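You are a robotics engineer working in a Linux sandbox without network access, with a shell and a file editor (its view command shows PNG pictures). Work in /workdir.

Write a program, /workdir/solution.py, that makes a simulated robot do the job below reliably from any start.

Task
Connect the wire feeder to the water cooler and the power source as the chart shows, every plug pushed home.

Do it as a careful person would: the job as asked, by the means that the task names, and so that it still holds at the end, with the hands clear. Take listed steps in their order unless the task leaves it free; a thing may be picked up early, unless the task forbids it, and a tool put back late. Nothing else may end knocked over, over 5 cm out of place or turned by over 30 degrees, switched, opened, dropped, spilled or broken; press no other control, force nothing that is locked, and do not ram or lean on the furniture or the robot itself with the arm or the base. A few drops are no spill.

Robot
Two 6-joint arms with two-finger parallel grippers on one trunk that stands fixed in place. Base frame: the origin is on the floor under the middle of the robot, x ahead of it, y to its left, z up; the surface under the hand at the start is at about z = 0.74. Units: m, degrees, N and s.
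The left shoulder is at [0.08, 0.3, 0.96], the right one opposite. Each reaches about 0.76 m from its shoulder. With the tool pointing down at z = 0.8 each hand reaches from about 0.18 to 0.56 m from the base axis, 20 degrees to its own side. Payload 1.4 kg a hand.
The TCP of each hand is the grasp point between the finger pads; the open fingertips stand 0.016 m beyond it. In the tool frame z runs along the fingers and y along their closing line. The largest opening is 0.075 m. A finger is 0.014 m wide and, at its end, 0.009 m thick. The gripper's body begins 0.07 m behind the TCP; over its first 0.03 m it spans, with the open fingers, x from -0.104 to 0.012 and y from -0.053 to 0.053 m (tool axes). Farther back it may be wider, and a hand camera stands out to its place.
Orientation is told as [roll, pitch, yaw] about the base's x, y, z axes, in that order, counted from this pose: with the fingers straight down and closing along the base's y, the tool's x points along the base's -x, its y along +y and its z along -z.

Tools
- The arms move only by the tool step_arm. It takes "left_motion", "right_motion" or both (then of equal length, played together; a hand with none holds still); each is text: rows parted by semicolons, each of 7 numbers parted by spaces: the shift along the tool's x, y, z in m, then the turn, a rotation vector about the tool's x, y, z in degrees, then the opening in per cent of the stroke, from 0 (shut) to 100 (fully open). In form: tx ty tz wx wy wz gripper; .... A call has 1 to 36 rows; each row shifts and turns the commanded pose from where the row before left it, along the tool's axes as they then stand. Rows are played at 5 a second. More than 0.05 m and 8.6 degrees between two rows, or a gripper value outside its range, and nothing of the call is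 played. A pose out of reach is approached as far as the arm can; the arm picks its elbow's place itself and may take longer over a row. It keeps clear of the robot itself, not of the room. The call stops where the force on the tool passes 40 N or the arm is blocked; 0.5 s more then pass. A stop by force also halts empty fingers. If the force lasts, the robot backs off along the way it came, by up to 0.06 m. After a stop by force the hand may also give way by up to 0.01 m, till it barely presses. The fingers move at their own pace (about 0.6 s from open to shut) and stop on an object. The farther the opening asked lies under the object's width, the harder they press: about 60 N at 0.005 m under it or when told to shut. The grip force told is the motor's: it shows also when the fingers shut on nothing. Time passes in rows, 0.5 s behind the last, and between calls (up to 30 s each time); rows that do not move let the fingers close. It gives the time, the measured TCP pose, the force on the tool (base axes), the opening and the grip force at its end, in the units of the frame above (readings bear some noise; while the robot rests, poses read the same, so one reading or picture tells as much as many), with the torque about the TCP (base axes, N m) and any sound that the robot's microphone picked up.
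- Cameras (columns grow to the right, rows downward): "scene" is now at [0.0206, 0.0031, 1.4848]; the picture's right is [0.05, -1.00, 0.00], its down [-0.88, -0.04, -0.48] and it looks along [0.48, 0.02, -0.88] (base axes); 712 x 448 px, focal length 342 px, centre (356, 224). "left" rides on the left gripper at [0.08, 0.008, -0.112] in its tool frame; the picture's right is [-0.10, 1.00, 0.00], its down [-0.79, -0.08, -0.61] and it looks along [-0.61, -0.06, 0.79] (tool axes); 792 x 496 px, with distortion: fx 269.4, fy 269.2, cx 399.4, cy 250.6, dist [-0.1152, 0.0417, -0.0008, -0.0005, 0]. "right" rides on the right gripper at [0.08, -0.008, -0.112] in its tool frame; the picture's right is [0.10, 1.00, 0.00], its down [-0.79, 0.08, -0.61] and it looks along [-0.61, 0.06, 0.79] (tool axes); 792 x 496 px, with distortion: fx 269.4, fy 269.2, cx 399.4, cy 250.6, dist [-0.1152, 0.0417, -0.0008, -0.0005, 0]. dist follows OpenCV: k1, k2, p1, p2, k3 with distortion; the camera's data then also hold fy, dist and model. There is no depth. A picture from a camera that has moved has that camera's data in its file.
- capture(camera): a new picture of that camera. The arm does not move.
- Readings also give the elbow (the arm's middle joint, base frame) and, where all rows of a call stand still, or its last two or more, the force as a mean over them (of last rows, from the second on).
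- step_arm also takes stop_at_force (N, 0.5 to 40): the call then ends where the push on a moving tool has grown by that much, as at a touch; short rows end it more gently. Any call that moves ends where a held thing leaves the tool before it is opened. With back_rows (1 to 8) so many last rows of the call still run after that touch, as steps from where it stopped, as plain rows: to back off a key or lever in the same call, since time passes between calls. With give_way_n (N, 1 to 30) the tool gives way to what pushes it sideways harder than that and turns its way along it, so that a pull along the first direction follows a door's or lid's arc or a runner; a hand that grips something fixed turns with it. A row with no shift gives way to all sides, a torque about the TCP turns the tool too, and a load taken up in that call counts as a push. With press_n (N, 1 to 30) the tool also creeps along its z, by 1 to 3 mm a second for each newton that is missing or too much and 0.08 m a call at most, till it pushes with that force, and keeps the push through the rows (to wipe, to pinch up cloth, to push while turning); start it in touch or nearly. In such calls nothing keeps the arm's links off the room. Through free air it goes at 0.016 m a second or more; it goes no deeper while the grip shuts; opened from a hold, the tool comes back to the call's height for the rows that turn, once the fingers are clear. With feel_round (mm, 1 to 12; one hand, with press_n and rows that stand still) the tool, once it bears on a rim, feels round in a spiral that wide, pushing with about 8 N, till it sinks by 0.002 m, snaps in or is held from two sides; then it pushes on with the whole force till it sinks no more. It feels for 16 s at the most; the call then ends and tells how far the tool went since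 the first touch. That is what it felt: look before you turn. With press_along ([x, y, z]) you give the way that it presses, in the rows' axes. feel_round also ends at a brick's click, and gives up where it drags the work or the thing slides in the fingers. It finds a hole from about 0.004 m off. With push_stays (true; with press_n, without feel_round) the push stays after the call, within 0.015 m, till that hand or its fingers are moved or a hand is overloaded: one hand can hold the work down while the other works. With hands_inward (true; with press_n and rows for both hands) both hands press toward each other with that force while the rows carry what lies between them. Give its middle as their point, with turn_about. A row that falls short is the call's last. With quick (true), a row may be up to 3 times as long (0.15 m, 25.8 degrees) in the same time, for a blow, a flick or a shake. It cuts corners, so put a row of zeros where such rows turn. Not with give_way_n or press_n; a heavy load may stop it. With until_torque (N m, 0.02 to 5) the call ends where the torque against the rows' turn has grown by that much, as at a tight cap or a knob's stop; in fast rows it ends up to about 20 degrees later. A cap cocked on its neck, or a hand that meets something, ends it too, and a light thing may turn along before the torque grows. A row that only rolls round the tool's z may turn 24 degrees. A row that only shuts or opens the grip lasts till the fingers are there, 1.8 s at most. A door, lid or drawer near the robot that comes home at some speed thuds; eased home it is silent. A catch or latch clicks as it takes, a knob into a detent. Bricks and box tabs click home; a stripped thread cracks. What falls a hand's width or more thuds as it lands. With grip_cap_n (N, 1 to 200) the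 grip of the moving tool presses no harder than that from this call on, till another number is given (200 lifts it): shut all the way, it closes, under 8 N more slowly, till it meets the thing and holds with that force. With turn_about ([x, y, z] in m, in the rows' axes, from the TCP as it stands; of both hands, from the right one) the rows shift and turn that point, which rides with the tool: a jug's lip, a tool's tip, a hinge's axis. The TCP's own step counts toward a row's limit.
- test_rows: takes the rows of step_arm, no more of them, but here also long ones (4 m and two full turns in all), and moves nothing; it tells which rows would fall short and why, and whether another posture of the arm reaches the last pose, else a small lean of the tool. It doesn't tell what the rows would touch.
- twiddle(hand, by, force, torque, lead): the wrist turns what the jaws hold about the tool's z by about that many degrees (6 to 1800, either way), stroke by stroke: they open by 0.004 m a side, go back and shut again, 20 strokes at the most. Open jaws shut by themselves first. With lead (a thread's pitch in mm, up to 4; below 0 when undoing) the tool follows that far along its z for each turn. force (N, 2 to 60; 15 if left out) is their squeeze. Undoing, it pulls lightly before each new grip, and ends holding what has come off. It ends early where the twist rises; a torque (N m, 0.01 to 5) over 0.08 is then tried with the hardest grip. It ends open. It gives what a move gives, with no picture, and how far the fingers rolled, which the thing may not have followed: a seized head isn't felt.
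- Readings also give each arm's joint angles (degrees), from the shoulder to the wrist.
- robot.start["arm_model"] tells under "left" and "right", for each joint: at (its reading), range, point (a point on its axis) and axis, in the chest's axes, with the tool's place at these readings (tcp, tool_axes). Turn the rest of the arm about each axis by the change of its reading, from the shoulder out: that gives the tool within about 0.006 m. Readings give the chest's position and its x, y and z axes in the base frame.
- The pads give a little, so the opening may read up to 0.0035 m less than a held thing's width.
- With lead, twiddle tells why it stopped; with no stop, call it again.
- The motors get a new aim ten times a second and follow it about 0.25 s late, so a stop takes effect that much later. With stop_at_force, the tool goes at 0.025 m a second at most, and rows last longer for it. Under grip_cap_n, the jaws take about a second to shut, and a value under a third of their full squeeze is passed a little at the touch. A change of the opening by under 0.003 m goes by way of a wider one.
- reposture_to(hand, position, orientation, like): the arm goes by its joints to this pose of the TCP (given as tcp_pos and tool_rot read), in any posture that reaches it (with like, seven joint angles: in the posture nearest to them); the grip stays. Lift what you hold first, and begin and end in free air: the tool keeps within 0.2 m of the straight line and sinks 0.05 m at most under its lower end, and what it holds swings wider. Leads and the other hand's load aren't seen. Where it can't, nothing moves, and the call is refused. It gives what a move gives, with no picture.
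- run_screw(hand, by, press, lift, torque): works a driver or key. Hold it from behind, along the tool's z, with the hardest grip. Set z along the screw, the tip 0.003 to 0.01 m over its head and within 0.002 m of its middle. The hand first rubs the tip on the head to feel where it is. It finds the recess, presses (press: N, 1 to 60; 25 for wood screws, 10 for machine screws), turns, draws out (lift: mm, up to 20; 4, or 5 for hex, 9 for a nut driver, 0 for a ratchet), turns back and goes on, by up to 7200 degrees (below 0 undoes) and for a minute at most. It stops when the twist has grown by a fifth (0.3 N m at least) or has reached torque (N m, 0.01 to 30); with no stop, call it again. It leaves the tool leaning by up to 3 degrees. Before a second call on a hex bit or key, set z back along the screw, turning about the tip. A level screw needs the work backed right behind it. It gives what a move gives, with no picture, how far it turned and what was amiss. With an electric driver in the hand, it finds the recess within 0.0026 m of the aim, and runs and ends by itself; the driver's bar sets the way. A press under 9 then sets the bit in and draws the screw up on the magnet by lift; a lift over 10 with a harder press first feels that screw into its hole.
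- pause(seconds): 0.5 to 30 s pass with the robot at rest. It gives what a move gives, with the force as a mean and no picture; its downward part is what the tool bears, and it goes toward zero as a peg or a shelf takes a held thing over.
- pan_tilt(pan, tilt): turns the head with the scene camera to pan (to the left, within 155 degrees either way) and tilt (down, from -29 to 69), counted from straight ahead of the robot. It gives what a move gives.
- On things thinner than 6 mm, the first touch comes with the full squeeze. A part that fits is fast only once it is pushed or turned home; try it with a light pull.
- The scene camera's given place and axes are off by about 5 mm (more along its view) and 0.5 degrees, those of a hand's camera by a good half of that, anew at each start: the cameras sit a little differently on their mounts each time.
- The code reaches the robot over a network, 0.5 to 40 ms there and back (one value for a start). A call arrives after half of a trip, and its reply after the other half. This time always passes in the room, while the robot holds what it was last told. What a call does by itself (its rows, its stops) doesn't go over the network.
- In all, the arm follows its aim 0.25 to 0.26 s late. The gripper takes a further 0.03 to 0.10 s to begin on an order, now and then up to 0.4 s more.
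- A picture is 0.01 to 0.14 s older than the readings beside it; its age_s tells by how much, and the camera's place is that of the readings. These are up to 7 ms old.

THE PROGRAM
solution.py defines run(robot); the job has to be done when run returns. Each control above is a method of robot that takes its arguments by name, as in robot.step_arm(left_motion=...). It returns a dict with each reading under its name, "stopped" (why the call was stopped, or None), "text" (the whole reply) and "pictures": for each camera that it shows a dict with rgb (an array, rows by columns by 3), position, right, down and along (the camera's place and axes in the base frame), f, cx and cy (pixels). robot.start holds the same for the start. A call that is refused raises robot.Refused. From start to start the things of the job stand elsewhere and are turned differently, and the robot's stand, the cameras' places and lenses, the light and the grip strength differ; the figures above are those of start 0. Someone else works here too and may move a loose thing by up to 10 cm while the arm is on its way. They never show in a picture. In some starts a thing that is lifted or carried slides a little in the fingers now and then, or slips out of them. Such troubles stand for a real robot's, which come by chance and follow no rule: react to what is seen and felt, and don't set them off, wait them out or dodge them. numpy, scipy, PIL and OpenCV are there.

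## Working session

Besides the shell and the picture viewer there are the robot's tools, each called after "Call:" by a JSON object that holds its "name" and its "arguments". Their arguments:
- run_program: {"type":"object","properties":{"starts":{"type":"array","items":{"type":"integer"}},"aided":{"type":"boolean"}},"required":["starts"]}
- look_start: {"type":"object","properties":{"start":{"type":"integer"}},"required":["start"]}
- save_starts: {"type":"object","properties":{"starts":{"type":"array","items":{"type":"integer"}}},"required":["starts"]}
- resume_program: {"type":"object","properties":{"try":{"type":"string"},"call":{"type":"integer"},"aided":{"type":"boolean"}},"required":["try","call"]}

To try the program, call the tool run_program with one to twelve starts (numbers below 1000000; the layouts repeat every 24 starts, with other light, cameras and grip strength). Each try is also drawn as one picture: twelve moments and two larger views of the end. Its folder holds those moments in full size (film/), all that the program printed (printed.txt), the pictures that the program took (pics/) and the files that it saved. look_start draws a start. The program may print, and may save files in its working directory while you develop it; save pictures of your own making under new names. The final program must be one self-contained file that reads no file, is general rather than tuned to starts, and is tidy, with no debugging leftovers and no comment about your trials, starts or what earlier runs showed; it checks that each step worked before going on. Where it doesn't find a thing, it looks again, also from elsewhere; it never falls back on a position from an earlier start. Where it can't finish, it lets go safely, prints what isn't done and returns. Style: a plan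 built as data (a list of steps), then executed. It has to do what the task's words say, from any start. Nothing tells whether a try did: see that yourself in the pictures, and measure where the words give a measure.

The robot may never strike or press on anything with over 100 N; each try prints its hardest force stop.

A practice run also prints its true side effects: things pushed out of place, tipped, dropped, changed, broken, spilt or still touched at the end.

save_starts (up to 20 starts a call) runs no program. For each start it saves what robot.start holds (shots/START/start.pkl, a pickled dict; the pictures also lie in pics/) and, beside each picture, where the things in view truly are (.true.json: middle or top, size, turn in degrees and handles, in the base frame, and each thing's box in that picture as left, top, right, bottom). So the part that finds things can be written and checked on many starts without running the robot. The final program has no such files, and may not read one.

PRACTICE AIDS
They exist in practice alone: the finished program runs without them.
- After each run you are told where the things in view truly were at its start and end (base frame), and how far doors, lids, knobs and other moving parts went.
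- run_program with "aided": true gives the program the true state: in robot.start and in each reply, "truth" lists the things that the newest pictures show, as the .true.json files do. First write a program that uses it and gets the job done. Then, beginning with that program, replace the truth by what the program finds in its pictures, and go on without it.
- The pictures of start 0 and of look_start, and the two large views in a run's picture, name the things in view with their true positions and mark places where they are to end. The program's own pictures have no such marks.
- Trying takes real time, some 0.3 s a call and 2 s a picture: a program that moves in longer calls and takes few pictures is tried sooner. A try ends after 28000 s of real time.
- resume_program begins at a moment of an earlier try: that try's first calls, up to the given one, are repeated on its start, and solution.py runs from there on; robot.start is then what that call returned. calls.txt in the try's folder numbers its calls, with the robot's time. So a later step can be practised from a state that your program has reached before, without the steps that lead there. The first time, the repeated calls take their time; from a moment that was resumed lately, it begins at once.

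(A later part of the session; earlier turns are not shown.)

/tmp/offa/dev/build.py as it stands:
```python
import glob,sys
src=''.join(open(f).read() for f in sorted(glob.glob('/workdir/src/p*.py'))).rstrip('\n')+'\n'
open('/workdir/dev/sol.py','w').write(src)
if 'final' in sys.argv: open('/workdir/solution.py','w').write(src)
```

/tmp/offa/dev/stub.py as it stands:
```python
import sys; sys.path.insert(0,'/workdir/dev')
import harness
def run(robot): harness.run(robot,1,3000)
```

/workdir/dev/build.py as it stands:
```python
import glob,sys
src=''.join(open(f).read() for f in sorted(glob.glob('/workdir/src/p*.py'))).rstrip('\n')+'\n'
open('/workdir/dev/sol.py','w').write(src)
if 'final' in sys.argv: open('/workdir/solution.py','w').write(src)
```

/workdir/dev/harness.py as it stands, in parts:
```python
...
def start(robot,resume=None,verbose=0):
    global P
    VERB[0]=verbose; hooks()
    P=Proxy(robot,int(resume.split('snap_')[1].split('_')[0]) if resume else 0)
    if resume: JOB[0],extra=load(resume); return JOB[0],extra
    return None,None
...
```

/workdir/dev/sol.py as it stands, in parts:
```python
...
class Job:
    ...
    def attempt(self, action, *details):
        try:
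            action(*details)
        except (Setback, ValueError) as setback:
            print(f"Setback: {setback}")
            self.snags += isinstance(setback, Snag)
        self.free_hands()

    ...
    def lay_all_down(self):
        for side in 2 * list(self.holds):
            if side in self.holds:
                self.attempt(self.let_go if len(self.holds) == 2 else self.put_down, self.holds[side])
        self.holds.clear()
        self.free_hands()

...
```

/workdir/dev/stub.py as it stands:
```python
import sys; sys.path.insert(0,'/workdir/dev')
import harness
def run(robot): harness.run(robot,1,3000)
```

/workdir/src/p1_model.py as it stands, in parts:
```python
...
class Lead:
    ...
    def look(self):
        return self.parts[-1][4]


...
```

```bash
cd /workdir; cat src/p6_holds.py
```

```text
# ------------------------------------------------------------------------------ choosing holds

ENOUGH_ROOM = 0.002
PLENTY_OF_ROOM = 0.014
HIGH_MIDDLE = np.array([0.29, 0.0, 1.155])  # where a lead is held between both hands, over everything
DOWNWARD = Pose(np.zeros(3), spin(1, np.pi / 2))


def grasp(spine, radius, lean, roll):
    """The tool that holds a lying lead there, with a fingertip on the bench, and the tool lifted from there."""
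    axes = tool_axes(spine.heading, lean, roll)
    upward = (spin(2, spine.heading) @ spin(0, roll))[..., 2]
    height = 0.003 * np.abs(axes[..., 2, 0]) + (radius + 0.003) * np.abs(axes[..., 2, 1]) - 0.017 * axes[..., 2, 2]
    tool = Pose(spine.at + ((TABLE + height - spine.at[..., 2]) / upward[..., 2])[..., None] * upward, axes)
    return tool, tool.moved(0.065 * upward - 0.012 * spine.ahead)


def open_for(radius):
    return 2 * radius + 0.013


@dataclass
class Hold:
    """A way to hold one end of a lead, so far behind the plug's tip: ready for a socket, or just so as to move it.

    The spine is the pose on the lead between the fingers, with x toward the tip. The hand faces the same way unless it is
    flipped. The cable is what there is of it between the hold and the lead's other plug. The plug is in the tool's frame.
    """
    side: str
    colour: str
    behind: float
    radius: float
    lean: float
    flip: float = 0.0
    roll: float = 0.0
    cable: float = CABLE_LENGTH
    sighting: Sighting = None
    spine: Pose = None
    merit: float = 0.0
    ready: bool = False
    plug: Pose = None
    width: float = 0.0

    @property
    def lead(self):
        return LEADS[self.colour]

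    @property
    def machine(self):
        return machine_for(self.colour, self.side)

    def tools_at(self, spine, roll=None):
        return grasp(spine @ level(0, 0, 0, self.flip), self.radius, self.lean, self.roll if roll is None else roll)

    @property
    def in_hand(self):
        """The spine in the tool's frame."""
        spine = level(0, 0, TABLE + self.radius, 0)
        return self.tools_at(spine, 0.0)[0].inverse() @ spine

    def outlet(self, spine):
        """Where the cable sets out toward the lead's other end."""
        return spine @ level(min(self.behind - self.lead.length, 0), 0, 0, np.pi)

    @property
    def hanging_length(self):
        return self.cable + self.lead.length

    @property
    def load(self):
        tip = self.in_hand.points([(min(self.behind, 0.12), 0, 0)])
        return np.vstack([self.outlet(self.in_hand).points([(STIFF_END, 0, 0)]), tip])


def ready_hold(side, colour):
    lead = LEADS[colour]
    return Hold(side, colour, lead.hold_at, lead.radius, lead.lean, ready=True)


def machine_for(colour, side):
    """Each hand serves that one of a lead's two machines which stands more to its side."""
    machines = [name for name in MACHINES if name in dict(CHART[colour])]
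    return machines[side == "right"]


def tether_length(cable):
    return cable - 2 * STIFF_END - 0.02


def station(calibration, side):
    """Where a plug's tip is best laid by the arm on that side: out at the end of the row of machines, pointing away."""
    if side == "left":
        return calibration.front @ level(-0.19, bench_end(calibration) - 0.03, 0, np.pi / 2)
    return calibration.front @ level(-0.18, -0.5, 0, -np.pi / 2)


def bench_end(calibration):
    return (calibration.front.inverse() @ calibration.panel("cooler")).at[1] + WALL


def off_the_bench(calibration, points):
    """How far points lie outside the free strip between the machines and the bench's edge."""
    return Box(calibration.front, (-0.22, -0.62, -1), (-0.07, bench_end(calibration) - 0.02, 1)).distance(points).clip(0)


def nominal_plug(lead):
    """Where a plug lies in the tool's frame when it is held ready."""
    tool, _ = grasp(level(0, 0, TABLE + lead.radius, 0), lead.radius, lead.lean, 0.0)
    return tool.inverse() @ level(lead.hold_at, 0, TABLE + lead.radius, 0)


def room_to_grasp(room, tools, radius):
    opening = open_for(np.max(radius))
    return np.minimum(np.minimum(*(room.clearance_at(tool, opening) for tool in tools)), PLENTY_OF_ROOM)


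def crowding(room, bench, lead, spine, radius, tool):
    """How much other leads are in the way of a hand that comes down on this one, counted as a loss of room."""
    beside = grid((-0.006, 0.002, 0.01), (-0.012, -0.006, 0.006, 0.012))
    beside = beside + np.asarray(radius)[..., None, None] * np.sign(beside) * [0, 1]
    camera = tool @ level(*GRIPPER_BALLS[-1, :3], 0)
    under_camera = bench.clutter(lead, Pose(camera.at, spine.axes), grid((-0.012, 0, 0.012), (-0.016, -0.008, 0, 0.008, 0.016)))
    return (0.018 * bench.clutter(lead, spine, beside) + 0.008 * under_camera * (camera.at[..., 2] < TABLE + 0.045)
            + 0.5 * (0.005 - room.gap_to_loops(tool, hand_balls(0.03))).clip(0, 0.05))


def plug_crowding(bench, lead, plug):
    """The same for other leads that a plug rests on or against."""
    return 0.012 * bench.clutter(lead, plug, grid(-lead.length * np.linspace(0, 1.2, 7), np.linspace(-1, 1, 5) * (lead.radius + 0.003)))


def plugging_pose(room, lead, socket, held):
    """The socket, rolled about its axis so that the hand has most room."""
    rolls = np.arange(-50, 51, 5) * DEG
    mouths = socket @ Pose(np.zeros(3), spin(0, rolls))
    gap = np.min([room.clearance_at(mouths.moved(depth * socket.ahead) @ held.inverse(), opening)
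                  for depth, opening in ((lead.pin, open_for(lead.radius)), (-0.04, 2 * lead.radius))], 0)
    gap[overstretched(room.calibration.joints(room.side, mouths.moved(0.04 * socket.ahead) @ held.inverse()))] = -1
    return mouths[np.argmax(np.minimum(gap, 0.008) - 0.005 * np.abs(rolls))]


def moving_holds(room, colour, sighting):
    """The holds for hoisting a lead or for laying its end elsewhere."""
    lead = LEADS[colour]
    on_body = sighting.behind < lead.body[1] - 0.004
    usable = np.flatnonzero(sighting.shown & (on_body | (sighting.behind > lead.length + 0.015)))
    usable = np.r_[usable[:10], usable[10:24:2]]
    index, flip, lean, roll = grid(usable, (0, np.pi), np.arange(-20, 41, 20) * DEG, np.arange(-30, 31, 15) * DEG).T
    index = index.astype(int)
    spine, behind = sighting.spine[index], sighting.behind[index]
    radius = np.where(on_body, lead.radius, lead.cable_radius)[index]
    tools = grasp(spine @ level(0, 0, 0, flip), radius, lean, roll)
    gap = room_to_grasp(room, tools, radius)
    under_loop = np.minimum.accumulate(room.across_to_loops(sighting.spine, [0, 0.03]))[index] < 0.012
    merit = (gap - 0.03 * roll ** 2 - 0.005 * np.abs(roll) - 0.002 * np.abs(lean) - 0.05 * behind - 0.1 * (behind - 0.14).clip(0)
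             - 0.015 * under_loop - crowding(room, sighting.bench, lead, spine, radius, tools[0]))
    pinches = on_body[index] | (np.abs(roll) < 20 * DEG)
    cable = CABLE_LENGTH - (behind - lead.length).clip(0)
    return [Hold(room.side, colour, behind[i], radius[i], lean[i], flip[i], roll[i], cable[i], sighting, spine[i], merit[i])
            for i in np.flatnonzero(pinches & (gap > ENOUGH_ROOM))]


def raised(lead, plug, rise):
    """A held plug's pose after its front has been seen to be so much higher. That is part sliding and part tipping."""
    tilt = turn_vector(nominal_plug(lead).axes.T @ plug.axes)[1]
    return plug.nudged([0, 0, 1.3 * rise, 0, np.clip(tilt - rise / 0.08, -3 * DEG, 6 * DEG) - tilt, 0])


def room_to_hover(room, hold, tools):
    """What there is of room for a hand that holds an end over the bench, as a merit."""
    tips = tools.points(hold.load)[:, 1]
    gap = np.min([room.clearance_at(tools, 2 * hold.radius)] + [box.distance(tips) - 0.01 for box in room.firm], 0)
    balls = np.vstack([hand_balls(2 * hold.radius), np.column_stack([hold.load, [0.01, 0.01]])])
    soft_gap = room.gap_to_loops(tools, balls)
    return np.where(gap > 0.008, np.minimum(gap, 0.02), -1) + np.minimum(soft_gap, 0.01) + 2 * np.minimum(soft_gap, 0)


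def room_to_lay(room, bench, hold, spines, roll):
    """What there is of room on the bench for the hand and the end that it lays down, as a merit."""
    tools = hold.tools_at(spines, roll)
    gap = room_to_grasp(room, tools, hold.radius)
    tips = spines @ level(min(hold.behind, 0.2), 0, 0, 0)
    return (np.where(gap > ENOUGH_ROOM, gap / 2, -1) - crowding(room, bench, hold.lead, spines, hold.radius, tools[0]) / 2
            - (0.02 - np.min([box.distance(tips.at) for box in room.firm], 0)).clip(0) - plug_crowding(bench, hold.lead, tips))


def place_to_lay(room, bench, hold, wanted):
    """The spine and the roll for laying a held end down where there is room, as near as may be to a wanted spine."""
    calibration = room.calibration
    dx, dy, swing = grid(np.arange(-0.3, 0.081, 0.02), np.arange(-0.16, 0.161, 0.02), np.arange(-60, 61, 10) * DEG).T
    spines = level(*wanted.at[:2], TABLE + hold.radius, wanted.heading) @ level(dx, dy, 0, swing)
    plugs = spines @ level(min(hold.behind, 0.2), 0, 0, 0)
    roll, ease = room.least_turn((0, -20, 20), lambda roll: hold.tools_at(spines, roll)[0])
    merit = (-0.06 * np.abs(dx) - 0.04 * np.abs(dy) - 0.012 * np.abs(swing) + ease
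             - 0.4 * (off_the_bench(calibration, plugs.at) + off_the_bench(calibration, spines.at))
             - 0.6 * (0.035 - room.across_to_loops(plugs, np.arange(-0.12, 0.01, 0.03))).clip(0))
    keep = np.argsort(0.012 * RANDOM.uniform(size=len(merit)) - merit)[:600]
    spines, plugs, roll = spines[keep], plugs[keep], roll[keep]
    merit = (merit[keep] + room_to_lay(room, bench, hold, spines, roll)
             - 0.02 * bench.clutter(hold.lead, plugs, grid(np.arange(-0.16, 0.01, 0.02), np.arange(-0.03, 0.031, 0.006))))
    best = np.argmax(merit)
    if merit[best] < -0.5:
        raise Setback("there is no place to lay it down")
    return spines[best], roll[best]


def holding_pose(room, hold, outlets, merit, coming_from=None):
    """The tool pose, with room and at ease, that puts a held end's outlet at the best of these poses.

    A ready hold's camera is beside the cable, which is to droop away from it. Coming from given joint angles, the wrist is
    not to turn by more than its straight way allows.
    """
    tools = outlets @ hold.outlet(hold.in_hand).inverse()
    q = room.calibration.joints(room.side, tools)
    cramped = 0.03 * (-15 * DEG - q[:, 1]).clip(0) + 0.08 * (np.abs(q[:, 4] - np.pi / 2) - 50 * DEG).clip(0)
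    merit = merit + np.minimum(room.leeway(q), 0.055) - ~room.reaches(tools) - cramped
    if hold.ready:
        merit += 0.06 * outlets.axes[:, 2, 2].clip(max=0)
    if coming_from is not None:
        merit -= 0.05 * (np.abs(q - coming_from)[:, 3:] - 80 * DEG).clip(0).sum(1)
    keep = np.argsort(-merit)[:600]
    merit = merit[keep] + RANDOM.uniform(0, 0.002, len(keep)) + room_to_hover(room, hold, tools[keep])
    if merit.max() < -0.5:
        raise Setback(f"there is no room for the {room.side} hand with its end")
    return tools[keep[np.argmax(merit)]]


def following_pose(room, hold, far):
    """Where a hand can hold its end at ease while the cable runs to it from a far outlet."""
    back, left, height, heading = grid(np.arange(0.1, 0.29, 0.02), np.arange(-0.66, 0.61, 0.02), (0.07, 0.1, 0.13, 0.16),
                                       np.arange(-120, 121, 10) * DEG).T
    spines = room.calibration.front @ level(-back, left, TABLE + height - SOCKET_ROW, heading)
    own = hold.outlet(spines)
    chord = own.at - far.at
    leaving, arriving = (wrapped(heading - np.arctan2(chord[:, 1], chord[:, 0])) for heading in (far.heading, spines.heading))
    at_ease = 0.95 * hold.cable * (1 - (2 * leaving ** 2 - leaving * arriving + 2 * arriving ** 2) / 30)
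    stretch = np.linalg.norm(chord + STIFF_END * (own.ahead - far.ahead), axis=1) - tether_length(hold.cable)
    merit = (-0.3 * np.abs(np.linalg.norm(chord, axis=1) - at_ease) - (stretch > -0.005) - 0.1 * height
             - 0.012 * (leaving ** 2 + leaving * arriving + arriving ** 2) - 0.2 * off_the_bench(room.calibration, spines.at))
    keep = np.argsort(-merit)[:12000]
    return holding_pose(room, hold, own[keep], merit[keep])


def attitudes(dips):
    """Poses at the origin whose x points every way at these dips (degrees), with every roll about it."""
    heading, dip, roll = grid(np.arange(0, 360, 15), dips, np.arange(0, 360, 15)).T * DEG
    return Pose(np.zeros(3), spin(2, heading) @ spin(1, dip) @ spin(0, roll))


def taking_poses(lead, plugs):
    """The tool poses by which a hand comes up to a hanging plug from the side of its z: afar, to either side, near, and holding it."""
    return [plugs @ Pose(MM * np.array([-up, aside, out]), spin(1, swing * DEG)) @ nominal_plug(lead).inverse()
            for up, aside, out, swing in ((40, 0, 85, 20), (25, 45, 65, 12), (25, -45, 65, 12), (10, 0, 40, 6), (0, 0, 0, 0))]


def clear_of_cable(lead, plug, cable):
    """The pose from which to hold a hanging plug: its own, tipped so that the hand's camera does not push a bent cable."""
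    grip = plug @ level(-lead.hold_at, 0, 0, 0)
    passing = (grip.inverse() @ cable).points([(-0.12, 0, 0)])[0]
    return grip @ Pose(np.zeros(3), spin(1, np.clip(passing[2] / -passing[0], 0, 3 * DEG))) @ level(lead.hold_at, 0, 0, 0)


def room_to_take(room, lead, plugs):
    return np.min([room.clearance_at(tools, 0.05) for tools in taking_poses(lead, plugs)], 0).clip(max=0.04)


def eased(room, lead, plug):
    """A hanging plug that a hand is about to take, rolled a little about its axis if the arm would be cramped."""
    rolls = np.arange(-20, 21, 2) * DEG
    plugs = plug @ Pose(np.zeros(3), spin(0, rolls))
    return plugs[np.argmax(room.clearance_at(taking_poses(lead, plugs)[-1], 0.05).clip(max=0.015) - 0.01 * np.abs(rolls))]


def facing(room, lead, plug):
    """A hanging plug, rolled about its axis so that its z points to the side from which a hand can best take it."""
    plugs = plug @ Pose(np.zeros(3), spin(0, np.arange(-180, 180, 4) * DEG))
    gap = room_to_take(room, lead, plugs)
    if gap.max() < ENOUGH_ROOM:
        raise Setback("the hanging plug is out of reach")
    return plugs[np.argmax(gap)]


def hanging_spot(room, lead, misses):
    """Where a plug is best hung up for this arm to take it: over the middle of the bench, and facing the hand.

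    After each miss it is another place.
    """
    way, front = SIDES[room.side], room.calibration.front
    back, aside, heading = grid(np.arange(0.11, 0.22, 0.02), np.arange(-0.1, 0.3, 0.03), np.arange(40, 150, 5) * DEG).T
    plugs = front @ level(-back, way * aside, TABLE + 0.14 - SOCKET_ROW, 0)
    plugs = level(*plugs.at.T, way * heading) @ DOWNWARD
    merit = (room_to_take(room, lead, plugs) + distances(plugs.at, room.loops).min(1).clip(max=0.05)
             - 0.1 * np.abs(back - 0.16) - 0.1 * np.abs(plugs.at[:, 1]) + RANDOM.uniform(0, 0.003 + 0.01 * misses, len(back)))
    return plugs[np.argmax(merit)]


def hoisting_pose(room, hold, spot):
    """Where a hand holds its end so that the other plug hangs at a spot, with the cable bending away from the hand that is to
    take it there. If this hand keeps its hold, the two holds are to twist the cable little."""
    outlets = attitudes((0, 20, 40, 50, 60, 75))
    outlets = outlets.moved(spot.at - dangling(outlets, hold.hanging_length).at[-1])
    sideways = outlets.ahead * [1, 1, 0]
    merit = 0.015 * (sideways @ spot.axes[:, 2]).clip(max=0) - 0.01 * np.linalg.norm(sideways, axis=1)
    if hold.ready:
        hand_side = outlets.heading - np.arctan2(outlets.axes[:, 2, 1], outlets.axes[:, 2, 2])
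        merit += 0.01 * SIDES[hold.side] * wrapped(hand_side - np.pi) + 0.12 * outlets.axes[:, 2, 2].clip(max=0.6)
    return holding_pose(room, hold, outlets, merit)


def shifted_pose(room, hold, outlet, shift):
    """Where a hand holds its end so that the hanging lead is shifted by so much, or by as much as can be."""
    steps = grid(np.linspace(0, 1, 6), np.linspace(0, 1, 6), np.arange(-20, 21, 10) * DEG)
    shifts = steps[:, [0, 0, 1]] * shift
    outlets = Pose(outlet.at + shifts, spin(2, steps[:, 2]) @ outlet.axes)
    return holding_pose(room, hold, outlets, -0.5 * np.linalg.norm((shift - shifts) * [1, 1, 0.5], axis=1) - 0.05 * np.abs(steps[:, 2]))


def leaving_pose(room, hold, outlet, spot):
    """Where a hand first hoists a lead, if loops lie over it on its way to the spot: short of them. Else None."""
    front = room.calibration.front
    held, wanted = (front.inverse() @ outlet).at[1], (front.inverse() @ spot).at[1]
    way = np.sign(held - wanted)
    loops = way * front.inverse().points(room.loops[1:])[:, 1]
    between = loops[(loops > way * wanted) & (loops < way * held)]
    if len(between) == 0:
        return None
    outlets, beyond = attitudes((0, 20, 40, 60, 75)), between.max() - way * wanted + 0.07
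    beyond = beyond + RANDOM.uniform(0, 0.15, len(outlets.at))
    tips = spot.at - 0.05 * UP + way * beyond[:, None] * front.axes[:, 1]
    outlets = outlets.moved(tips - dangling(outlets, hold.hanging_length).at[-1])
    return holding_pose(room, hold, outlets, 0.01 * outlets.ahead @ outlet.ahead - 0.1 * beyond)


def lowering_poses(room, hold, outlet, goal):
    """Poses by which a hand sets a hanging lead's foot down before the machines and then leans the lead toward a goal."""
    front = room.calibration.front
    foot = front.points([(-0.12, front.inverse().points([outlet.at])[0, 1], TABLE - SOCKET_ROW)])[0]
    for angle in np.array([0, 20, 45]) * DEG:
        slope = np.sin(angle) * unit((goal.at - foot) * [1, 1, 0]) + np.cos(angle) * UP
        outlets = attitudes((0, 20, 40, 60))
        outlets = outlets.moved(foot + (hold.hanging_length - 0.24) * slope - dangling(outlets, 0.2).at[-1])
        yield holding_pose(room, hold, outlets, 0.03 * outlets.axes[:, 2, 2] - 0.05 * outlets.ahead @ slope)


def spread_pose(room, hold, cable):
    """Where a hand holds its end when the lead sags between both hands."""
    inward = np.array([0, -SIDES[hold.side], 0])
    outlets = attitudes((0, 20, 40)).moved(HIGH_MIDDLE - 0.38 * cable * inward)
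    return holding_pose(room, hold, outlets, 0.04 * outlets.ahead @ unit(inward - 0.4 * UP))


def releasing_pose(room, hold, far, cable, coming_from):
    """Where a hand can let go of its end so that it hangs still from a far outlet."""
    end = dangling(far, cable - 0.015)[-1]
    outlets = attitudes((-30, -45, -60, -75, -89))
    outlets = outlets.moved(end.at + 0.06 * (-end.ahead - outlets.ahead))
    return holding_pose(room, hold, outlets, -0.05 * outlets.ahead @ end.ahead, coming_from)
```

```bash
cd /workdir; cat src/p5_motion.py
```

```text
# ------------------------------------------------------------------------------ moving the arms

PARKED = np.array([0, -15, 78, 62, 90, 0]) * DEG
JOINT_LEVER = np.array([0.4, 0.45, 0.35, 0.25, 0.2, 0.12])
ROW_SHIFT, ROW_TURN = 0.048, 8.4 * DEG
FINGER_COUNT = 2 * len(FINGER_BALLS)


class Setback(Exception):
    """Something did not work out; the step can be tried again."""


class Snag(Setback):
    """A move was stopped."""


def other(side):
    return "left" if side == "right" else "right"


def rows_needed(start, end):
    cosine = (np.sum(start.axes * end.axes, (-2, -1)) - 1) / 2
    return np.maximum(np.linalg.norm(end.at - start.at, axis=-1) / ROW_SHIFT,
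                      np.arccos(np.clip(cosine, -1, 1)) / ROW_TURN)


class Body:
    """The robot's readings and commands. Its poses are as the arms read them, not calibrated."""

    def __init__(self, robot):
        self.robot = robot
        self.popped = False
        self.note(robot.start)
        self.aim = dict(self.read)
        self.grip = {side: STROKE for side in SIDES}

    def note(self, reply):
        self.read, self.opening, self.force = {}, {}, {}
        for side in SIDES:
            turned = Rotation.from_euler("xyz", reply[side + "_tool_rot"], degrees=True).as_matrix()
            self.read[side] = Pose(np.array(reply[side + "_tcp_pos"], float), turned @ np.diag([-1.0, 1, -1]))
            self.opening[side] = float(reply[side + "_opening"])
            self.force[side] = np.array(reply[side + "_contact_force"], float)
        self.heard = " ".join(line for line in reply["text"].splitlines() if line.startswith("heard"))
        self.popped |= "pop" in self.heard

    def play(self, paths, pace=1.0, rest=0, **options):
        """Takes the commanded poses, in step, along straight lines through the paths, then rests for some rows."""
        rows = {side: [] for side in paths}
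        for poses in zip(*paths.values()):
            count = int(max(rows_needed(self.aim[side], pose) for side, pose in zip(paths, poses)) / pace) + 1
            for side, pose in zip(paths, poses):
                line = self.aim[side].toward(pose, np.linspace(0, 1, count + 1))
                steps = line[:-1].inverse() @ line[1:]
                rows[side] += list(np.column_stack([steps.at, turn_vector(steps.axes) / DEG]))
                self.aim[side] = pose
        texts = {side: [" ".join(f"{value:.5f}" for value in (*row, min(100 * self.grip[side] / STROKE, 100)))
                        for row in rows[side] + [np.zeros(6)] * rest] for side in paths}
        for first in range(0, max(map(len, texts.values())), 36):
            try:
                reply = self.robot.step_arm(**{side + "_motion": ";".join(texts[side][first:first + 36]) for side in paths}, **options)
                self.note(reply)
                trouble = reply["stopped"]
            except self.robot.Refused as refusal:
                trouble = f"refused: {refusal}"
            if trouble:
                self.aim.update({side: self.read[side] for side in paths})
                raise Snag(f"a move was {trouble}")

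    def move(self, paths, **options):
        """Like play, but counted from where the tools have got to, which takes out their lag."""
        self.aim.update({side: self.read[side] for side in paths})
        self.play(paths, **options)

    def wait(self, seconds):
        self.note(self.robot.pause(seconds=seconds))

    def set_grip(self, side, opening):
        self.grip[side] = opening
        self.play({side: []}, rest=2)


def gap_between(balls, far_balls):
    """How much farther apart two arms are than they have to be."""
    (centres, radii), (far_centres, far_radii) = balls, far_balls
    apart = np.linalg.norm(centres[..., ::2, None, :] - far_centres[..., None, ::2, :], axis=-1)
    return (apart - radii[::2, None] - far_radii[::2]).min((-2, -1)) - 0.03


def socket_outlet(calibration, colour, machine):
    """Where the cable leaves a plug that sits in this socket."""
    lead = LEADS[colour]
    return calibration.socket(machine, colour) @ level(lead.pin - lead.length, 0, 0, np.pi)


def hanging_loop(first, last):
    """Points along the drooping cable between two outlets."""
    t = np.linspace(0, 1, 24)[:, None]
    arm = 0.75 * (CABLE_LENGTH - 0.7 * np.linalg.norm(first.at - last.at))
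    bulge = 3 * t * (1 - t) * arm * ((1 - t) * first.ahead + t * last.ahead)
    return first.at + t * t * (3 - 2 * t) * (last.at - first.at) + bulge - 0.05 * (4 * t * (1 - t)) ** 1.5 * UP


def dangling(outlets, length):
    """Poses, with x onward, along a cable that hangs free from an outlet. The first index counts along it."""
    lengths = np.linspace(0, length, 31).reshape((-1,) + (1,) * outlets.heading.ndim)
    slant = np.arccos(np.clip(-outlets.ahead[..., 2], -1, 1)) * np.exp(-lengths / BEND_LENGTH)
    steps = np.stack([np.sin(slant), 0 * slant, -np.cos(slant)], -1) * length / 30
    return Pose(outlets.at, spin(2, outlets.heading)) @ Pose(np.cumsum(steps, 0) - (steps + steps[0]) / 2, spin(1, np.pi / 2 - slant))


class Room:
    """What one arm has to keep clear of: firm things, the other arm's balls, and the leads that hang from their sockets."""

    def __init__(self, side, calibration, seated, far_balls=None, far_lead=-UP):
        self.side, self.calibration, self.far_balls = side, calibration, far_balls
        self.firm = [*calibration.boxes(seated), *TRUNK, *SHOULDERS,
                     Box(calibration.panel("cooler"), (-0.5, WALL + 0.02, -1), (1, 1, 1))]
        outlets = [[socket_outlet(calibration, *end) for end in seated if end[0] == colour] for colour in LEADS]
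        self.loops = np.vstack([far_lead] + [hanging_loop(ends[0], ends[-1]) for ends in outlets if ends])

    def leeway(self, q):
        """How far the joints are from their limits, counted as a gap."""
        read = self.calibration.read_joints(self.side, q)
        return 0.15 * np.minimum(read - JOINT_RANGE[:, 0], JOINT_RANGE[:, 1] - read).min(-1) - overstretched(q)

    def reaches(self, tools):
        return self.leeway(self.calibration.joints(self.side, tools)) > 0.002

    def least_turn(self, angles, tools_at):
        """For many tool poses that depend on an angle: the smallest that lets the arm reach at ease, and its merit."""
        angles = np.array(angles) * DEG
        leeway = np.array([self.leeway(self.calibration.joints(self.side, tools_at(angle))) for angle in angles])
        merit = np.where(leeway > 0.002, np.minimum(leeway - 0.014, 0), -1) - 0.012 * np.abs(angles)[:, None]
        return angles[merit.argmax(0)], merit.max(0)

    def clearance(self, q, opening):
        """The least gap between the arm and anything firm."""
        centres, radii = self.calibration.balls(self.side, q, opening)
        gap = np.min([box.distance(centres) for box in self.firm], 0)
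        gap[..., -len(WRIST_BALLS) - 9:] -= 0.006
        gap[..., -2:] += 0.05
        over_bench = centres[..., 2] - TABLE + 0.03 * (np.arange(len(radii)) < FINGER_COUNT)
        least = np.minimum((np.minimum(gap, over_bench) - radii).min(-1), self.leeway(q))
        return least if self.far_balls is None else np.minimum(least, gap_between((centres, radii), self.far_balls))

    def clearance_at(self, tools, opening):
        return self.clearance(self.calibration.joints(self.side, tools), opening)

    def across_to_loops(self, spines, alongs):
        """The least distance, seen from above, between the hanging leads and some points along each spine."""
        return distances(spines.points(grid(alongs, [0], [0]))[..., :2], self.loops[:, :2]).min((-2, -1))

    def gap_to_loops(self, tools, balls):
        """The least gap between the hanging leads and some balls (x, y, z, radius) that ride on the tool."""
        return (distances(tools.points(balls[:, :3]), self.loops).min(-1) - balls[:, 3]).min(-1) - 0.012


@dataclass
class Mover:
    """An arm about to move. Its load is some points, in the tool's frame, on a lead that it carries: the first on the cable."""
    room: Room
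    opening: float
    load: np.ndarray


class Router:
    """Finds clear ways for one arm or for both. Joint angles have one row for each mover.

    Where two movers carry a lead, or one does and its other end is tied to a place, the ends stay within the tether's length.
    """

    def __init__(self, movers, ties, tether):
        self.movers, self.ties, self.tether = movers, ties, tether
        self.calibration = movers[0].room.calibration
        self.sides = [mover.room.side for mover in movers]

    def tools(self, q):
        return [self.calibration.tool(side, q[..., i, :]) for i, side in enumerate(self.sides)]

    def joints(self, tools):
        return np.stack([self.calibration.joints(side, tool) for side, tool in zip(self.sides, tools)], -2)

    def gaps(self, q):
        """Columns of gaps that must stay open, followed by each mover's gap to the lying and hanging leads."""
        firm, soft, ties = [], [], list(self.ties)
        for i, (mover, tool) in enumerate(zip(self.movers, self.tools(q))):
            firm.append(mover.room.clearance(q[:, i], mover.opening))
            balls = np.vstack([hand_balls(mover.opening), np.column_stack([mover.load, np.full(len(mover.load), 0.02)])])
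            low = (tool.points(balls[:, :3])[..., 2] - balls[:, 3]).min(1) - TABLE - 0.025
            soft.append(np.minimum(mover.room.gap_to_loops(tool, balls), low) + 0.01)
            if len(mover.load):
                carried = tool.points(mover.load)
                firm.append(np.min([carried[..., 2] - TABLE] + [box.distance(carried) - 0.008 for box in mover.room.firm], 0)[:, 1:].min(1))
                ties.append(carried[:, 0])
        if len(self.movers) == 2:
            firm.append(gap_between(*(self.calibration.balls(side, q[:, i], 0.03) for i, side in enumerate(self.sides))))
        if len(ties) == 2:
            firm.append(self.tether - np.linalg.norm(ties[0] - ties[1], axis=-1))
        return np.stack(firm + soft, -1)

    def climb_out(self, q):
        """The joint angles straight above these, for each mover as far up as is clear and is needed."""
        count, heights = len(self.movers), []
        for i in range(count):
            lifts = 0.01 * np.arange(15)[:, None] * (np.arange(count) == i)
            gap = self.gaps(self.joints([tool.moved(lift[:, None] * UP) for tool, lift in zip(self.tools(q), lifts.T)]))
            fine = (gap >= np.minimum(gap[0] - 0.003, 0.012))[:, :-count].all(1) & np.r_[True, gap[:-1, i - count] < 0.02]
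            heights.append(0.01 * max(np.argmin(np.r_[fine, False]) - 1, 0))
        return self.joints([tool.moved(height * UP) for tool, height in zip(self.tools(q), heights)])

    def straight(self, start, goal, shares):
        """Joint angles along the way on which the tools go straight."""
        return self.joints([a.toward(b, shares) for a, b in zip(self.tools(start), self.tools(goal))])

    def rows_between(self, start, goal):
        rows = max(rows_needed(a, b) for a, b in zip(self.tools(start), self.tools(goal)))
        return self.straight(start, goal, np.linspace(0, 1, int(np.ceil(rows / 0.9 - 0.001)) + 1))[1:]

    def route(self, start, goal):
        """Joint angles, a row apart, along a clear way that rises out of the leads and sinks among them upright."""
        rise, descent = self.climb_out(start), self.climb_out(goal)
        for margin, mind_leads in ((0.02, True), (0.012, True), (0.012, False), (0.005, False)):
            detour = self.detour(rise, descent, margin, mind_leads)
            if detour is not None:
                corners = [start, rise, *detour, descent, goal]
                return np.vstack([self.rows_between(a, b) for a, b in zip(corners[:-1], corners[1:])])
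        raise Setback("there is no clear way")

    def vias(self, start, goal):
        """Random joint angles round the way that is straight in the joints, and round the one that is straight in the room."""
        shares = RANDOM.uniform(size=200)
        vias = RANDOM.permutation(np.vstack([start + shares[:, None, None] * (goal - start), self.straight(start, goal, shares)]))
        vias[::2, -1] = RANDOM.permutation(vias[::2, -1])
        vias += RANDOM.uniform(0, 0.7, (400, 1, 1)) ** 3 * (PARKED - vias) * [0, 1, 1, 1, 0, 0]
        return vias + RANDOM.uniform(0, 0.25, (400, 1, 1)) ** 2 * RANDOM.normal(size=vias.shape) / JOINT_LEVER

    def detour(self, start, goal, margin, mind_leads):
        """Corners between two sets of joint angles that keep the gaps open by a margin, except near the ends; or None."""
        def distance(a, b):
            return np.linalg.norm((a - b) * JOINT_LEVER, axis=-1).max(-1)

        ends = np.array([start, goal])
        at_ends = self.gaps(ends)

        def clear(q):
            wanted = np.minimum((at_ends + 0.1 * distance(q[:, None], ends)[..., None]).min(1) - 0.003, margin)
            wanted[:, -len(self.movers):] -= 0.007 if mind_leads else 1
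            return (self.gaps(q) >= wanted).all(1)

        def passable(a, b):
            line = self.straight(a, b, np.linspace(0, 1, int(distance(a, b) / 0.015) + 3))
            return (np.abs(np.diff(line, axis=0)) < 20 * DEG).all() and clear(line).all()

        for lift in (0, 0.03, 0.06, 0.09):
            over_start, over_goal = self.joints([tool.moved(lift * UP) for tool in self.tools(ends)])
            if passable(over_start, over_goal) and passable(start, over_start) and passable(over_goal, goal):
                return [over_start, over_goal]
        vias = self.vias(start, goal)
        nodes = np.vstack([ends, vias[clear(vias)][:40]])
        cost = distance(nodes[:, None], nodes) ** 1.2 + 0.02
        checked = set()
        for _ in range(80):
            onward = dijkstra(cost, indices=1, return_predecessors=True)[1]
            if onward[0] < 0:
                break
            chain = [0]
            while chain[-1] != 1:
                chain.append(onward[chain[-1]])
            for a, b in set(zip(chain[:-1], chain[1:])) - checked:
                if not passable(nodes[a], nodes[b]):
                    cost[a, b] = cost[b, a] = np.inf
                    break
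                checked.add((a, b))
            else:
                return nodes[chain[1:-1]]
        return None
```

```bash
cd /workdir; cat > solution.py <<'E'
import sys,os; sys.path.insert(0,'/workdir/dev')
import harness, sol
def run(robot):
    p=robot.start['pictures']['scene']['position']; k=int(abs(p[0])*1e4+abs(p[1])*1e4)%3
    def test(j,colour):
        j.attempt(j.pick_up,colour)
        if j.holds:
            h=next(iter(j.holds.values())); j.attempt(j.hoist,h)
            j.lay_all_down(); j.look('scene')
    sol.Job.test=test
    sol.make_plan=lambda:[("get_bearings",),("test","black"),("test","green" if k else "grey"),("test","blue")]
    harness.run(robot,1,1000)
E
python3 dev/build.py
```

```text
(no output)
```

Call:
{"name": "run_program", "arguments": {"starts": [1,4,7,9,13,14], "aided": true}}

```text
start 1: the program ran to its end; ended at 188 s after 70 calls; force stops 0; side effects: none; picture: runs/032_start1/film.png
truly, at the start (base frame, m): blue hose middle [0.431, 0.104, 0.746]; blue plug middle [0.42, 0.352, 0.749], turned -179.0 degrees; blue plug middle [0.441, -0.144, 0.749], turned 178.0 degrees; red hose middle [0.346, 0.027, 0.746]; red plug middle [0.358, 0.274, 0.749], turned 175.0 degrees; red plug middle [0.334, -0.221, 0.749], turned 176.0 degrees; green hose middle [0.359, -0.133, 0.746]; green plug middle [0.366, 0.115, 0.749], turned 8.0 degrees; green plug middle [0.351, -0.382, 0.749], turned 178.0 degrees; grey lead middle [0.301, -0.054, 0.746]; grey plug middle [0.305, 0.197, 0.752], turned 180.0 degrees; grey plug middle [0.301, -0.305, 0.752], turned 0.0 degrees; black lead middle [0.235, 0.0, 0.748]; black plug middle [0.241, 0.26, 0.753], turned -2.0 degrees; black plug middle [0.229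, -0.261, 0.753], turned 179.0 degrees; water cooler middle [0.61, 0.25, 0.861], turned -90.0 degrees
truly, at the end (base frame, m): blue hose middle [0.338, 0.183, 0.754]; blue plug middle [0.342, 0.43, 0.749], turned -2.0 degrees; blue plug middle [0.347, -0.064, 0.755], turned -94.0 degrees; red hose middle [0.343, 0.027, 0.746]; red plug middle [0.357, 0.275, 0.749], turned -1.0 degrees; red plug middle [0.325, -0.22, 0.749], turned 178.0 degrees; green hose middle [0.36, -0.133, 0.746]; green plug middle [0.366, 0.115, 0.749], turned 178.0 degrees; green plug middle [0.351, -0.382, 0.749], turned 179.0 degrees; grey lead middle [0.305, -0.229, 0.746]; grey plug middle [0.308, 0.022, 0.752], turned 179.0 degrees; grey plug middle [0.298, -0.48, 0.752], turned 177.0 degrees; black lead middle [0.322, 0.152, 0.751]; black plug middle [0.285, 0.411, 0.753], turned -173.0 degrees; black plug middle [0.377, -0.103, 0.754], turned 4.0 degrees; water cooler middle [0.61, 0.25, 0.861], turned -90.0 degrees
seated 0 missing ['blue/f', 'blue/c', 'red/f', 'red/c', 'green/f', 'green/p', 'grey/f', 'grey/p', 'black/f', 'black/p'] setbacks 0 real 352 cpu 42

start 4: the program ran to its end; ended at 178 s after 70 calls; force stops 0; side effects: none; picture: runs/032_start4/film.png
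truly, at the start (base frame, m): blue hose middle [0.468, 0.068, 0.75]; blue plug middle [0.424, 0.312, 0.749], turned 7.0 degrees; blue plug middle [0.517, -0.175, 0.749], turned -163.0 degrees; red hose middle [0.386, -0.005, 0.746]; red plug middle [0.367, 0.242, 0.749], turned 0.0 degrees; red plug middle [0.439, -0.246, 0.749], turned -161.0 degrees; green hose middle [0.474, -0.195, 0.746]; green plug middle [0.503, 0.052, 0.749], turned 173.0 degrees; green plug middle [0.458, -0.443, 0.749], turned -2.0 degrees; grey lead middle [0.361, -0.237, 0.746]; grey plug middle [0.343, 0.013, 0.752], turned -176.0 degrees; grey plug middle [0.384, -0.488, 0.752], turned 5.0 degrees; black lead middle [0.288, -0.149, 0.748]; black plug middle [0.301, 0.112, 0.753], turned -3.0 degrees; black plug middle [0.275, -0.41, 0.753], turned 177.0 degrees; water cooler middle [0.66, 0.2, 0.861], turned -90.0 degrees
truly, at the end (base frame, m): blue hose middle [0.423, 0.154, 0.746]; blue plug middle [0.41, 0.402, 0.749], turned 2.0 degrees; blue plug middle [0.438, -0.094, 0.749], turned -176.0 degrees; red hose middle [0.387, -0.005, 0.746]; red plug middle [0.37, 0.241, 0.749], turned 177.0 degrees; red plug middle [0.439, -0.246, 0.749], turned 20.0 degrees; green hose middle [0.468, -0.193, 0.746]; green plug middle [0.5, 0.053, 0.749], turned 169.0 degrees; green plug middle [0.455, -0.441, 0.749], turned -2.0 degrees; grey lead middle [0.404, -0.292, 0.751]; grey plug middle [0.466, -0.05, 0.752], turned 164.0 degrees; grey plug middle [0.369, -0.54, 0.752], turned -5.0 degrees; black lead middle [0.373, 0.155, 0.752]; black plug middle [0.35, 0.415, 0.753], turned -177.0 degrees; black plug middle [0.416, -0.102, 0.753], turned 12.0 degrees
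seated 0 missing ['blue/f', 'blue/c', 'red/f', 'red/c', 'green/f', 'green/p', 'grey/f', 'grey/p', 'black/f', 'black/p'] setbacks 0 real 332 cpu 40

start 7: the program ran to its end; ended at 190 s after 71 calls; force stops 0; side effects: none; picture: runs/032_start7/film.png
truly, at the start (base frame, m): blue hose middle [0.455, 0.242, 0.746]; blue plug middle [0.426, 0.488, 0.749], turned 180.0 degrees; blue plug middle [0.484, -0.005, 0.749], turned -175.0 degrees; red hose middle [0.392, 0.086, 0.746]; red plug middle [0.379, 0.333, 0.749], turned 177.0 degrees; red plug middle [0.404, -0.162, 0.749], turned -179.0 degrees; green hose middle [0.454, -0.12, 0.746]; green plug middle [0.425, 0.127, 0.749], turned -179.0 degrees; green plug middle [0.483, -0.367, 0.749], turned -175.0 degrees; grey lead middle [0.339, -0.104, 0.746]; grey plug middle [0.345, 0.147, 0.752], turned 179.0 degrees; grey plug middle [0.337, -0.355, 0.752], turned -1.0 degrees; black lead middle [0.288, -0.027, 0.748]; black plug middle [0.287, 0.235, 0.753], turned 0.0 degrees; black plug middle [0.288, -0.288, 0.753], turned -180.0 degrees; water cooler middle [0.679, 0.292, 0.861], turned -93.0 degrees
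truly, at the end (base frame, m): blue hose middle [0.411, 0.242, 0.746]; blue plug middle [0.421, 0.49, 0.749], turned -2.0 degrees; blue plug middle [0.411, -0.006, 0.749], turned -178.0 degrees; red hose middle [0.39, 0.087, 0.746]; red plug middle [0.381, 0.335, 0.749], turned 3.0 degrees; red plug middle [0.4, -0.161, 0.749], turned -177.0 degrees; green hose middle [0.43, 0.161, 0.747]; green plug middle [0.463, 0.407, 0.749], turned 170.0 degrees; green plug middle [0.427, -0.086, 0.749], turned 2.0 degrees; grey lead middle [0.339, -0.104, 0.746]; grey plug middle [0.342, 0.147, 0.752], turned 179.0 degrees; grey plug middle [0.335, -0.355, 0.752], turned 1.0 degrees; black lead middle [0.364, 0.301, 0.748]; black plug middle [0.37, 0.562, 0.753], turned -3.0 degrees; black plug middle [0.377, 0.041, 0.753], turned -175.0 degrees
seated 0 missing ['blue/f', 'blue/c', 'red/f', 'red/c', 'green/f', 'green/p', 'grey/f', 'grey/p', 'black/f', 'black/p'] setbacks 0 real 332 cpu 40

start 9: the program ran to its end; ended at 191 s after 71 calls; force stops 0; side effects: none; picture: runs/032_start9/film.png
truly, at the start (base frame, m): blue hose middle [0.403, 0.211, 0.746]; blue plug middle [0.375, 0.458, 0.749], turned -175.0 degrees; blue plug middle [0.43, -0.035, 0.749], turned -178.0 degrees; red hose middle [0.327, 0.077, 0.746]; red plug middle [0.302, 0.323, 0.749], turned -180.0 degrees; red plug middle [0.352, -0.17, 0.749], turned -176.0 degrees; green hose middle [0.371, -0.18, 0.746]; green plug middle [0.371, 0.068, 0.749], turned 174.0 degrees; green plug middle [0.37, -0.429, 0.749], turned 178.0 degrees; grey lead middle [0.3, -0.117, 0.746]; grey plug middle [0.298, 0.134, 0.752], turned -179.0 degrees; grey plug middle [0.306, -0.368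, 0.752], turned 1.0 degrees; black lead middle [0.247, -0.131, 0.748]; black plug middle [0.246, 0.13, 0.753], turned 0.0 degrees; black plug middle [0.248, -0.392, 0.753], turned -180.0 degrees; water cooler middle [0.61, 0.25, 0.861], turned -90.0 degrees
truly, at the end (base frame, m): blue hose middle [0.336, 0.201, 0.747]; blue plug middle [0.299, 0.446, 0.749], turned -171.0 degrees; blue plug middle [0.385, -0.043, 0.75], turned -8.0 degrees; red hose middle [0.325, 0.076, 0.746]; red plug middle [0.301, 0.323, 0.749], turned 6.0 degrees; red plug middle [0.351, -0.171, 0.749], turned -173.0 degrees; green hose middle [0.368, -0.161, 0.746]; green plug middle [0.397, 0.083, 0.749], turned 160.0 degrees; green plug middle [0.372, -0.41, 0.749], turned 1.0 degrees; grey lead middle [0.335, -0.231, 0.751]; grey plug middle [0.348, 0.019, 0.754], turned -164.0 degrees; grey plug middle [0.326, -0.482, 0.752], turned -1.0 degrees; black lead middle [0.345, 0.253, 0.749]; black plug middle [0.327, 0.513, 0.753], turned -178.0 degrees; black plug middle [0.397, -0.001, 0.755], turned -23.0 degrees; water cooler middle [0.61, 0.25, 0.861], turned -90.0 degrees
seated 0 missing ['blue/f', 'blue/c', 'red/f', 'red/c', 'green/f', 'green/p', 'grey/f', 'grey/p', 'black/f', 'black/p'] setbacks 0 real 363 cpu 40

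start 13: the program ran to its end; ended at 206 s after 74 calls; force stops 0; side effects: none; picture: runs/032_start13/film.png
truly, at the start (base frame, m): blue hose middle [0.466, 0.187, 0.746]; blue plug middle [0.467, 0.435, 0.749], turned 173.0 degrees; blue plug middle [0.466, -0.061, 0.749], turned 178.0 degrees; red hose middle [0.375, 0.107, 0.746]; red plug middle [0.383, 0.355, 0.749], turned 173.0 degrees; red plug middle [0.367, -0.141, 0.749], turned 177.0 degrees; green hose middle [0.408, -0.086, 0.746]; green plug middle [0.433, 0.161, 0.749], turned 169.0 degrees; green plug middle [0.382, -0.333, 0.749], turned 173.0 degrees; grey lead middle [0.328, -0.08, 0.746]; grey plug middle [0.324, 0.171, 0.752], turned -179.0 degrees; grey plug middle [0.334, -0.331, 0.752], turned 1.0 degrees; black lead middle [0.286, 0.056, 0.748]; black plug middle [0.294, 0.317, 0.753], turned -2.0 degrees; black plug middle [0.277, -0.205, 0.753], turned 178.0 degrees; water cooler middle [0.646, 0.283, 0.861], turned -88.0 degrees
truly, at the end (base frame, m): blue hose middle [0.358, -0.174, 0.755]; blue plug middle [0.458, 0.052, 0.749], turned 162.0 degrees; blue plug middle [0.295, -0.412, 0.749], turned -9.0 degrees; red hose middle [0.379, 0.102, 0.746]; red plug middle [0.382, 0.35, 0.749], turned -2.0 degrees; red plug middle [0.393, -0.146, 0.749], turned -174.0 degrees; green hose middle [0.408, -0.197, 0.746]; green plug middle [0.419, 0.052, 0.749], turned 178.0 degrees; green plug middle [0.393, -0.445, 0.749], turned -4.0 degrees; grey lead middle [0.336, -0.079, 0.746]; grey plug middle [0.322, 0.171, 0.752], turned -177.0 degrees; grey plug middle [0.333, -0.329, 0.752], turned -5.0 degrees; black lead middle [0.347, 0.187, 0.748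]; black plug middle [0.34, 0.448, 0.753], turned 0.0 degrees; black plug middle [0.364, -0.073, 0.753], turned -175.0 degrees
seated 0 missing ['blue/f', 'blue/c', 'red/f', 'red/c', 'green/f', 'green/p', 'grey/f', 'grey/p', 'black/f', 'black/p'] setbacks 0 real 358 cpu 46

start 14: the program ran to its end; ended at 169 s after 69 calls; force stops 0; side effects: none; picture: runs/032_start14/film.png
truly, at the start (base frame, m): blue hose middle [0.391, 0.07, 0.746]; blue plug middle [0.4, 0.317, 0.749], turned 176.0 degrees; blue plug middle [0.382, -0.178, 0.749], turned 174.0 degrees; red hose middle [0.297, 0.123, 0.746]; red plug middle [0.285, 0.37, 0.749], turned 177.0 degrees; red plug middle [0.308, -0.125, 0.749], turned -179.0 degrees; green hose middle [0.403, -0.177, 0.746]; green plug middle [0.413, 0.071, 0.749], turned 176.0 degrees; green plug middle [0.392, -0.426, 0.749], turned 173.0 degrees; grey lead middle [0.229, -0.076, 0.746]; grey plug middle [0.244, 0.174, 0.752], turned 177.0 degrees; grey plug middle [0.217, -0.327, 0.752], turned -3.0 degrees; black lead middle [0.276, 0.021, 0.748]; black plug middle [0.255, 0.282, 0.753], turned 4.0 degrees; black plug middle [0.296, -0.239, 0.753], turned -175.0 degrees; water cooler middle [0.568, 0.288, 0.861], turned -90.0 degrees
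truly, at the end (base frame, m): blue hose middle [0.329, -0.219, 0.748]; blue plug middle [0.339, 0.028, 0.749], turned 178.0 degrees; blue plug middle [0.321, -0.467, 0.749], turned -3.0 degrees; red hose middle [0.293, 0.117, 0.746]; red plug middle [0.286, 0.365, 0.749], turned 2.0 degrees; red plug middle [0.303, -0.131, 0.749], turned -177.0 degrees; green hose middle [0.332, -0.189, 0.746]; green plug middle [0.315, 0.059, 0.749], turned -176.0 degrees; green plug middle [0.355, -0.437, 0.749], turned -171.0 degrees; grey lead middle [0.229, -0.076, 0.746]; grey plug middle [0.24, 0.175, 0.752], turned 179.0 degrees; grey plug middle [0.214, -0.327, 0.752], turned 177.0 degrees; black lead middle [0.276, -0.174, 0.748]; black plug middle [0.278, 0.087, 0.753], turned 23.0 degrees; black plug middle [0.275, -0.435, 0.753], turned 180.0 degrees; water cooler middle [0.568, 0.288, 0.861], turned -90.0 degrees
seated 0 missing ['blue/f', 'blue/c', 'red/f', 'red/c', 'green/f', 'green/p', 'grey/f', 'grey/p', 'black/f', 'black/p'] setbacks 0 real 305 cpu 39
```

```bash
cd /workdir; cp dev/stub.py solution.py; rm -rf old/src17; cp -r src old/src17
```

```text
(no output)
```

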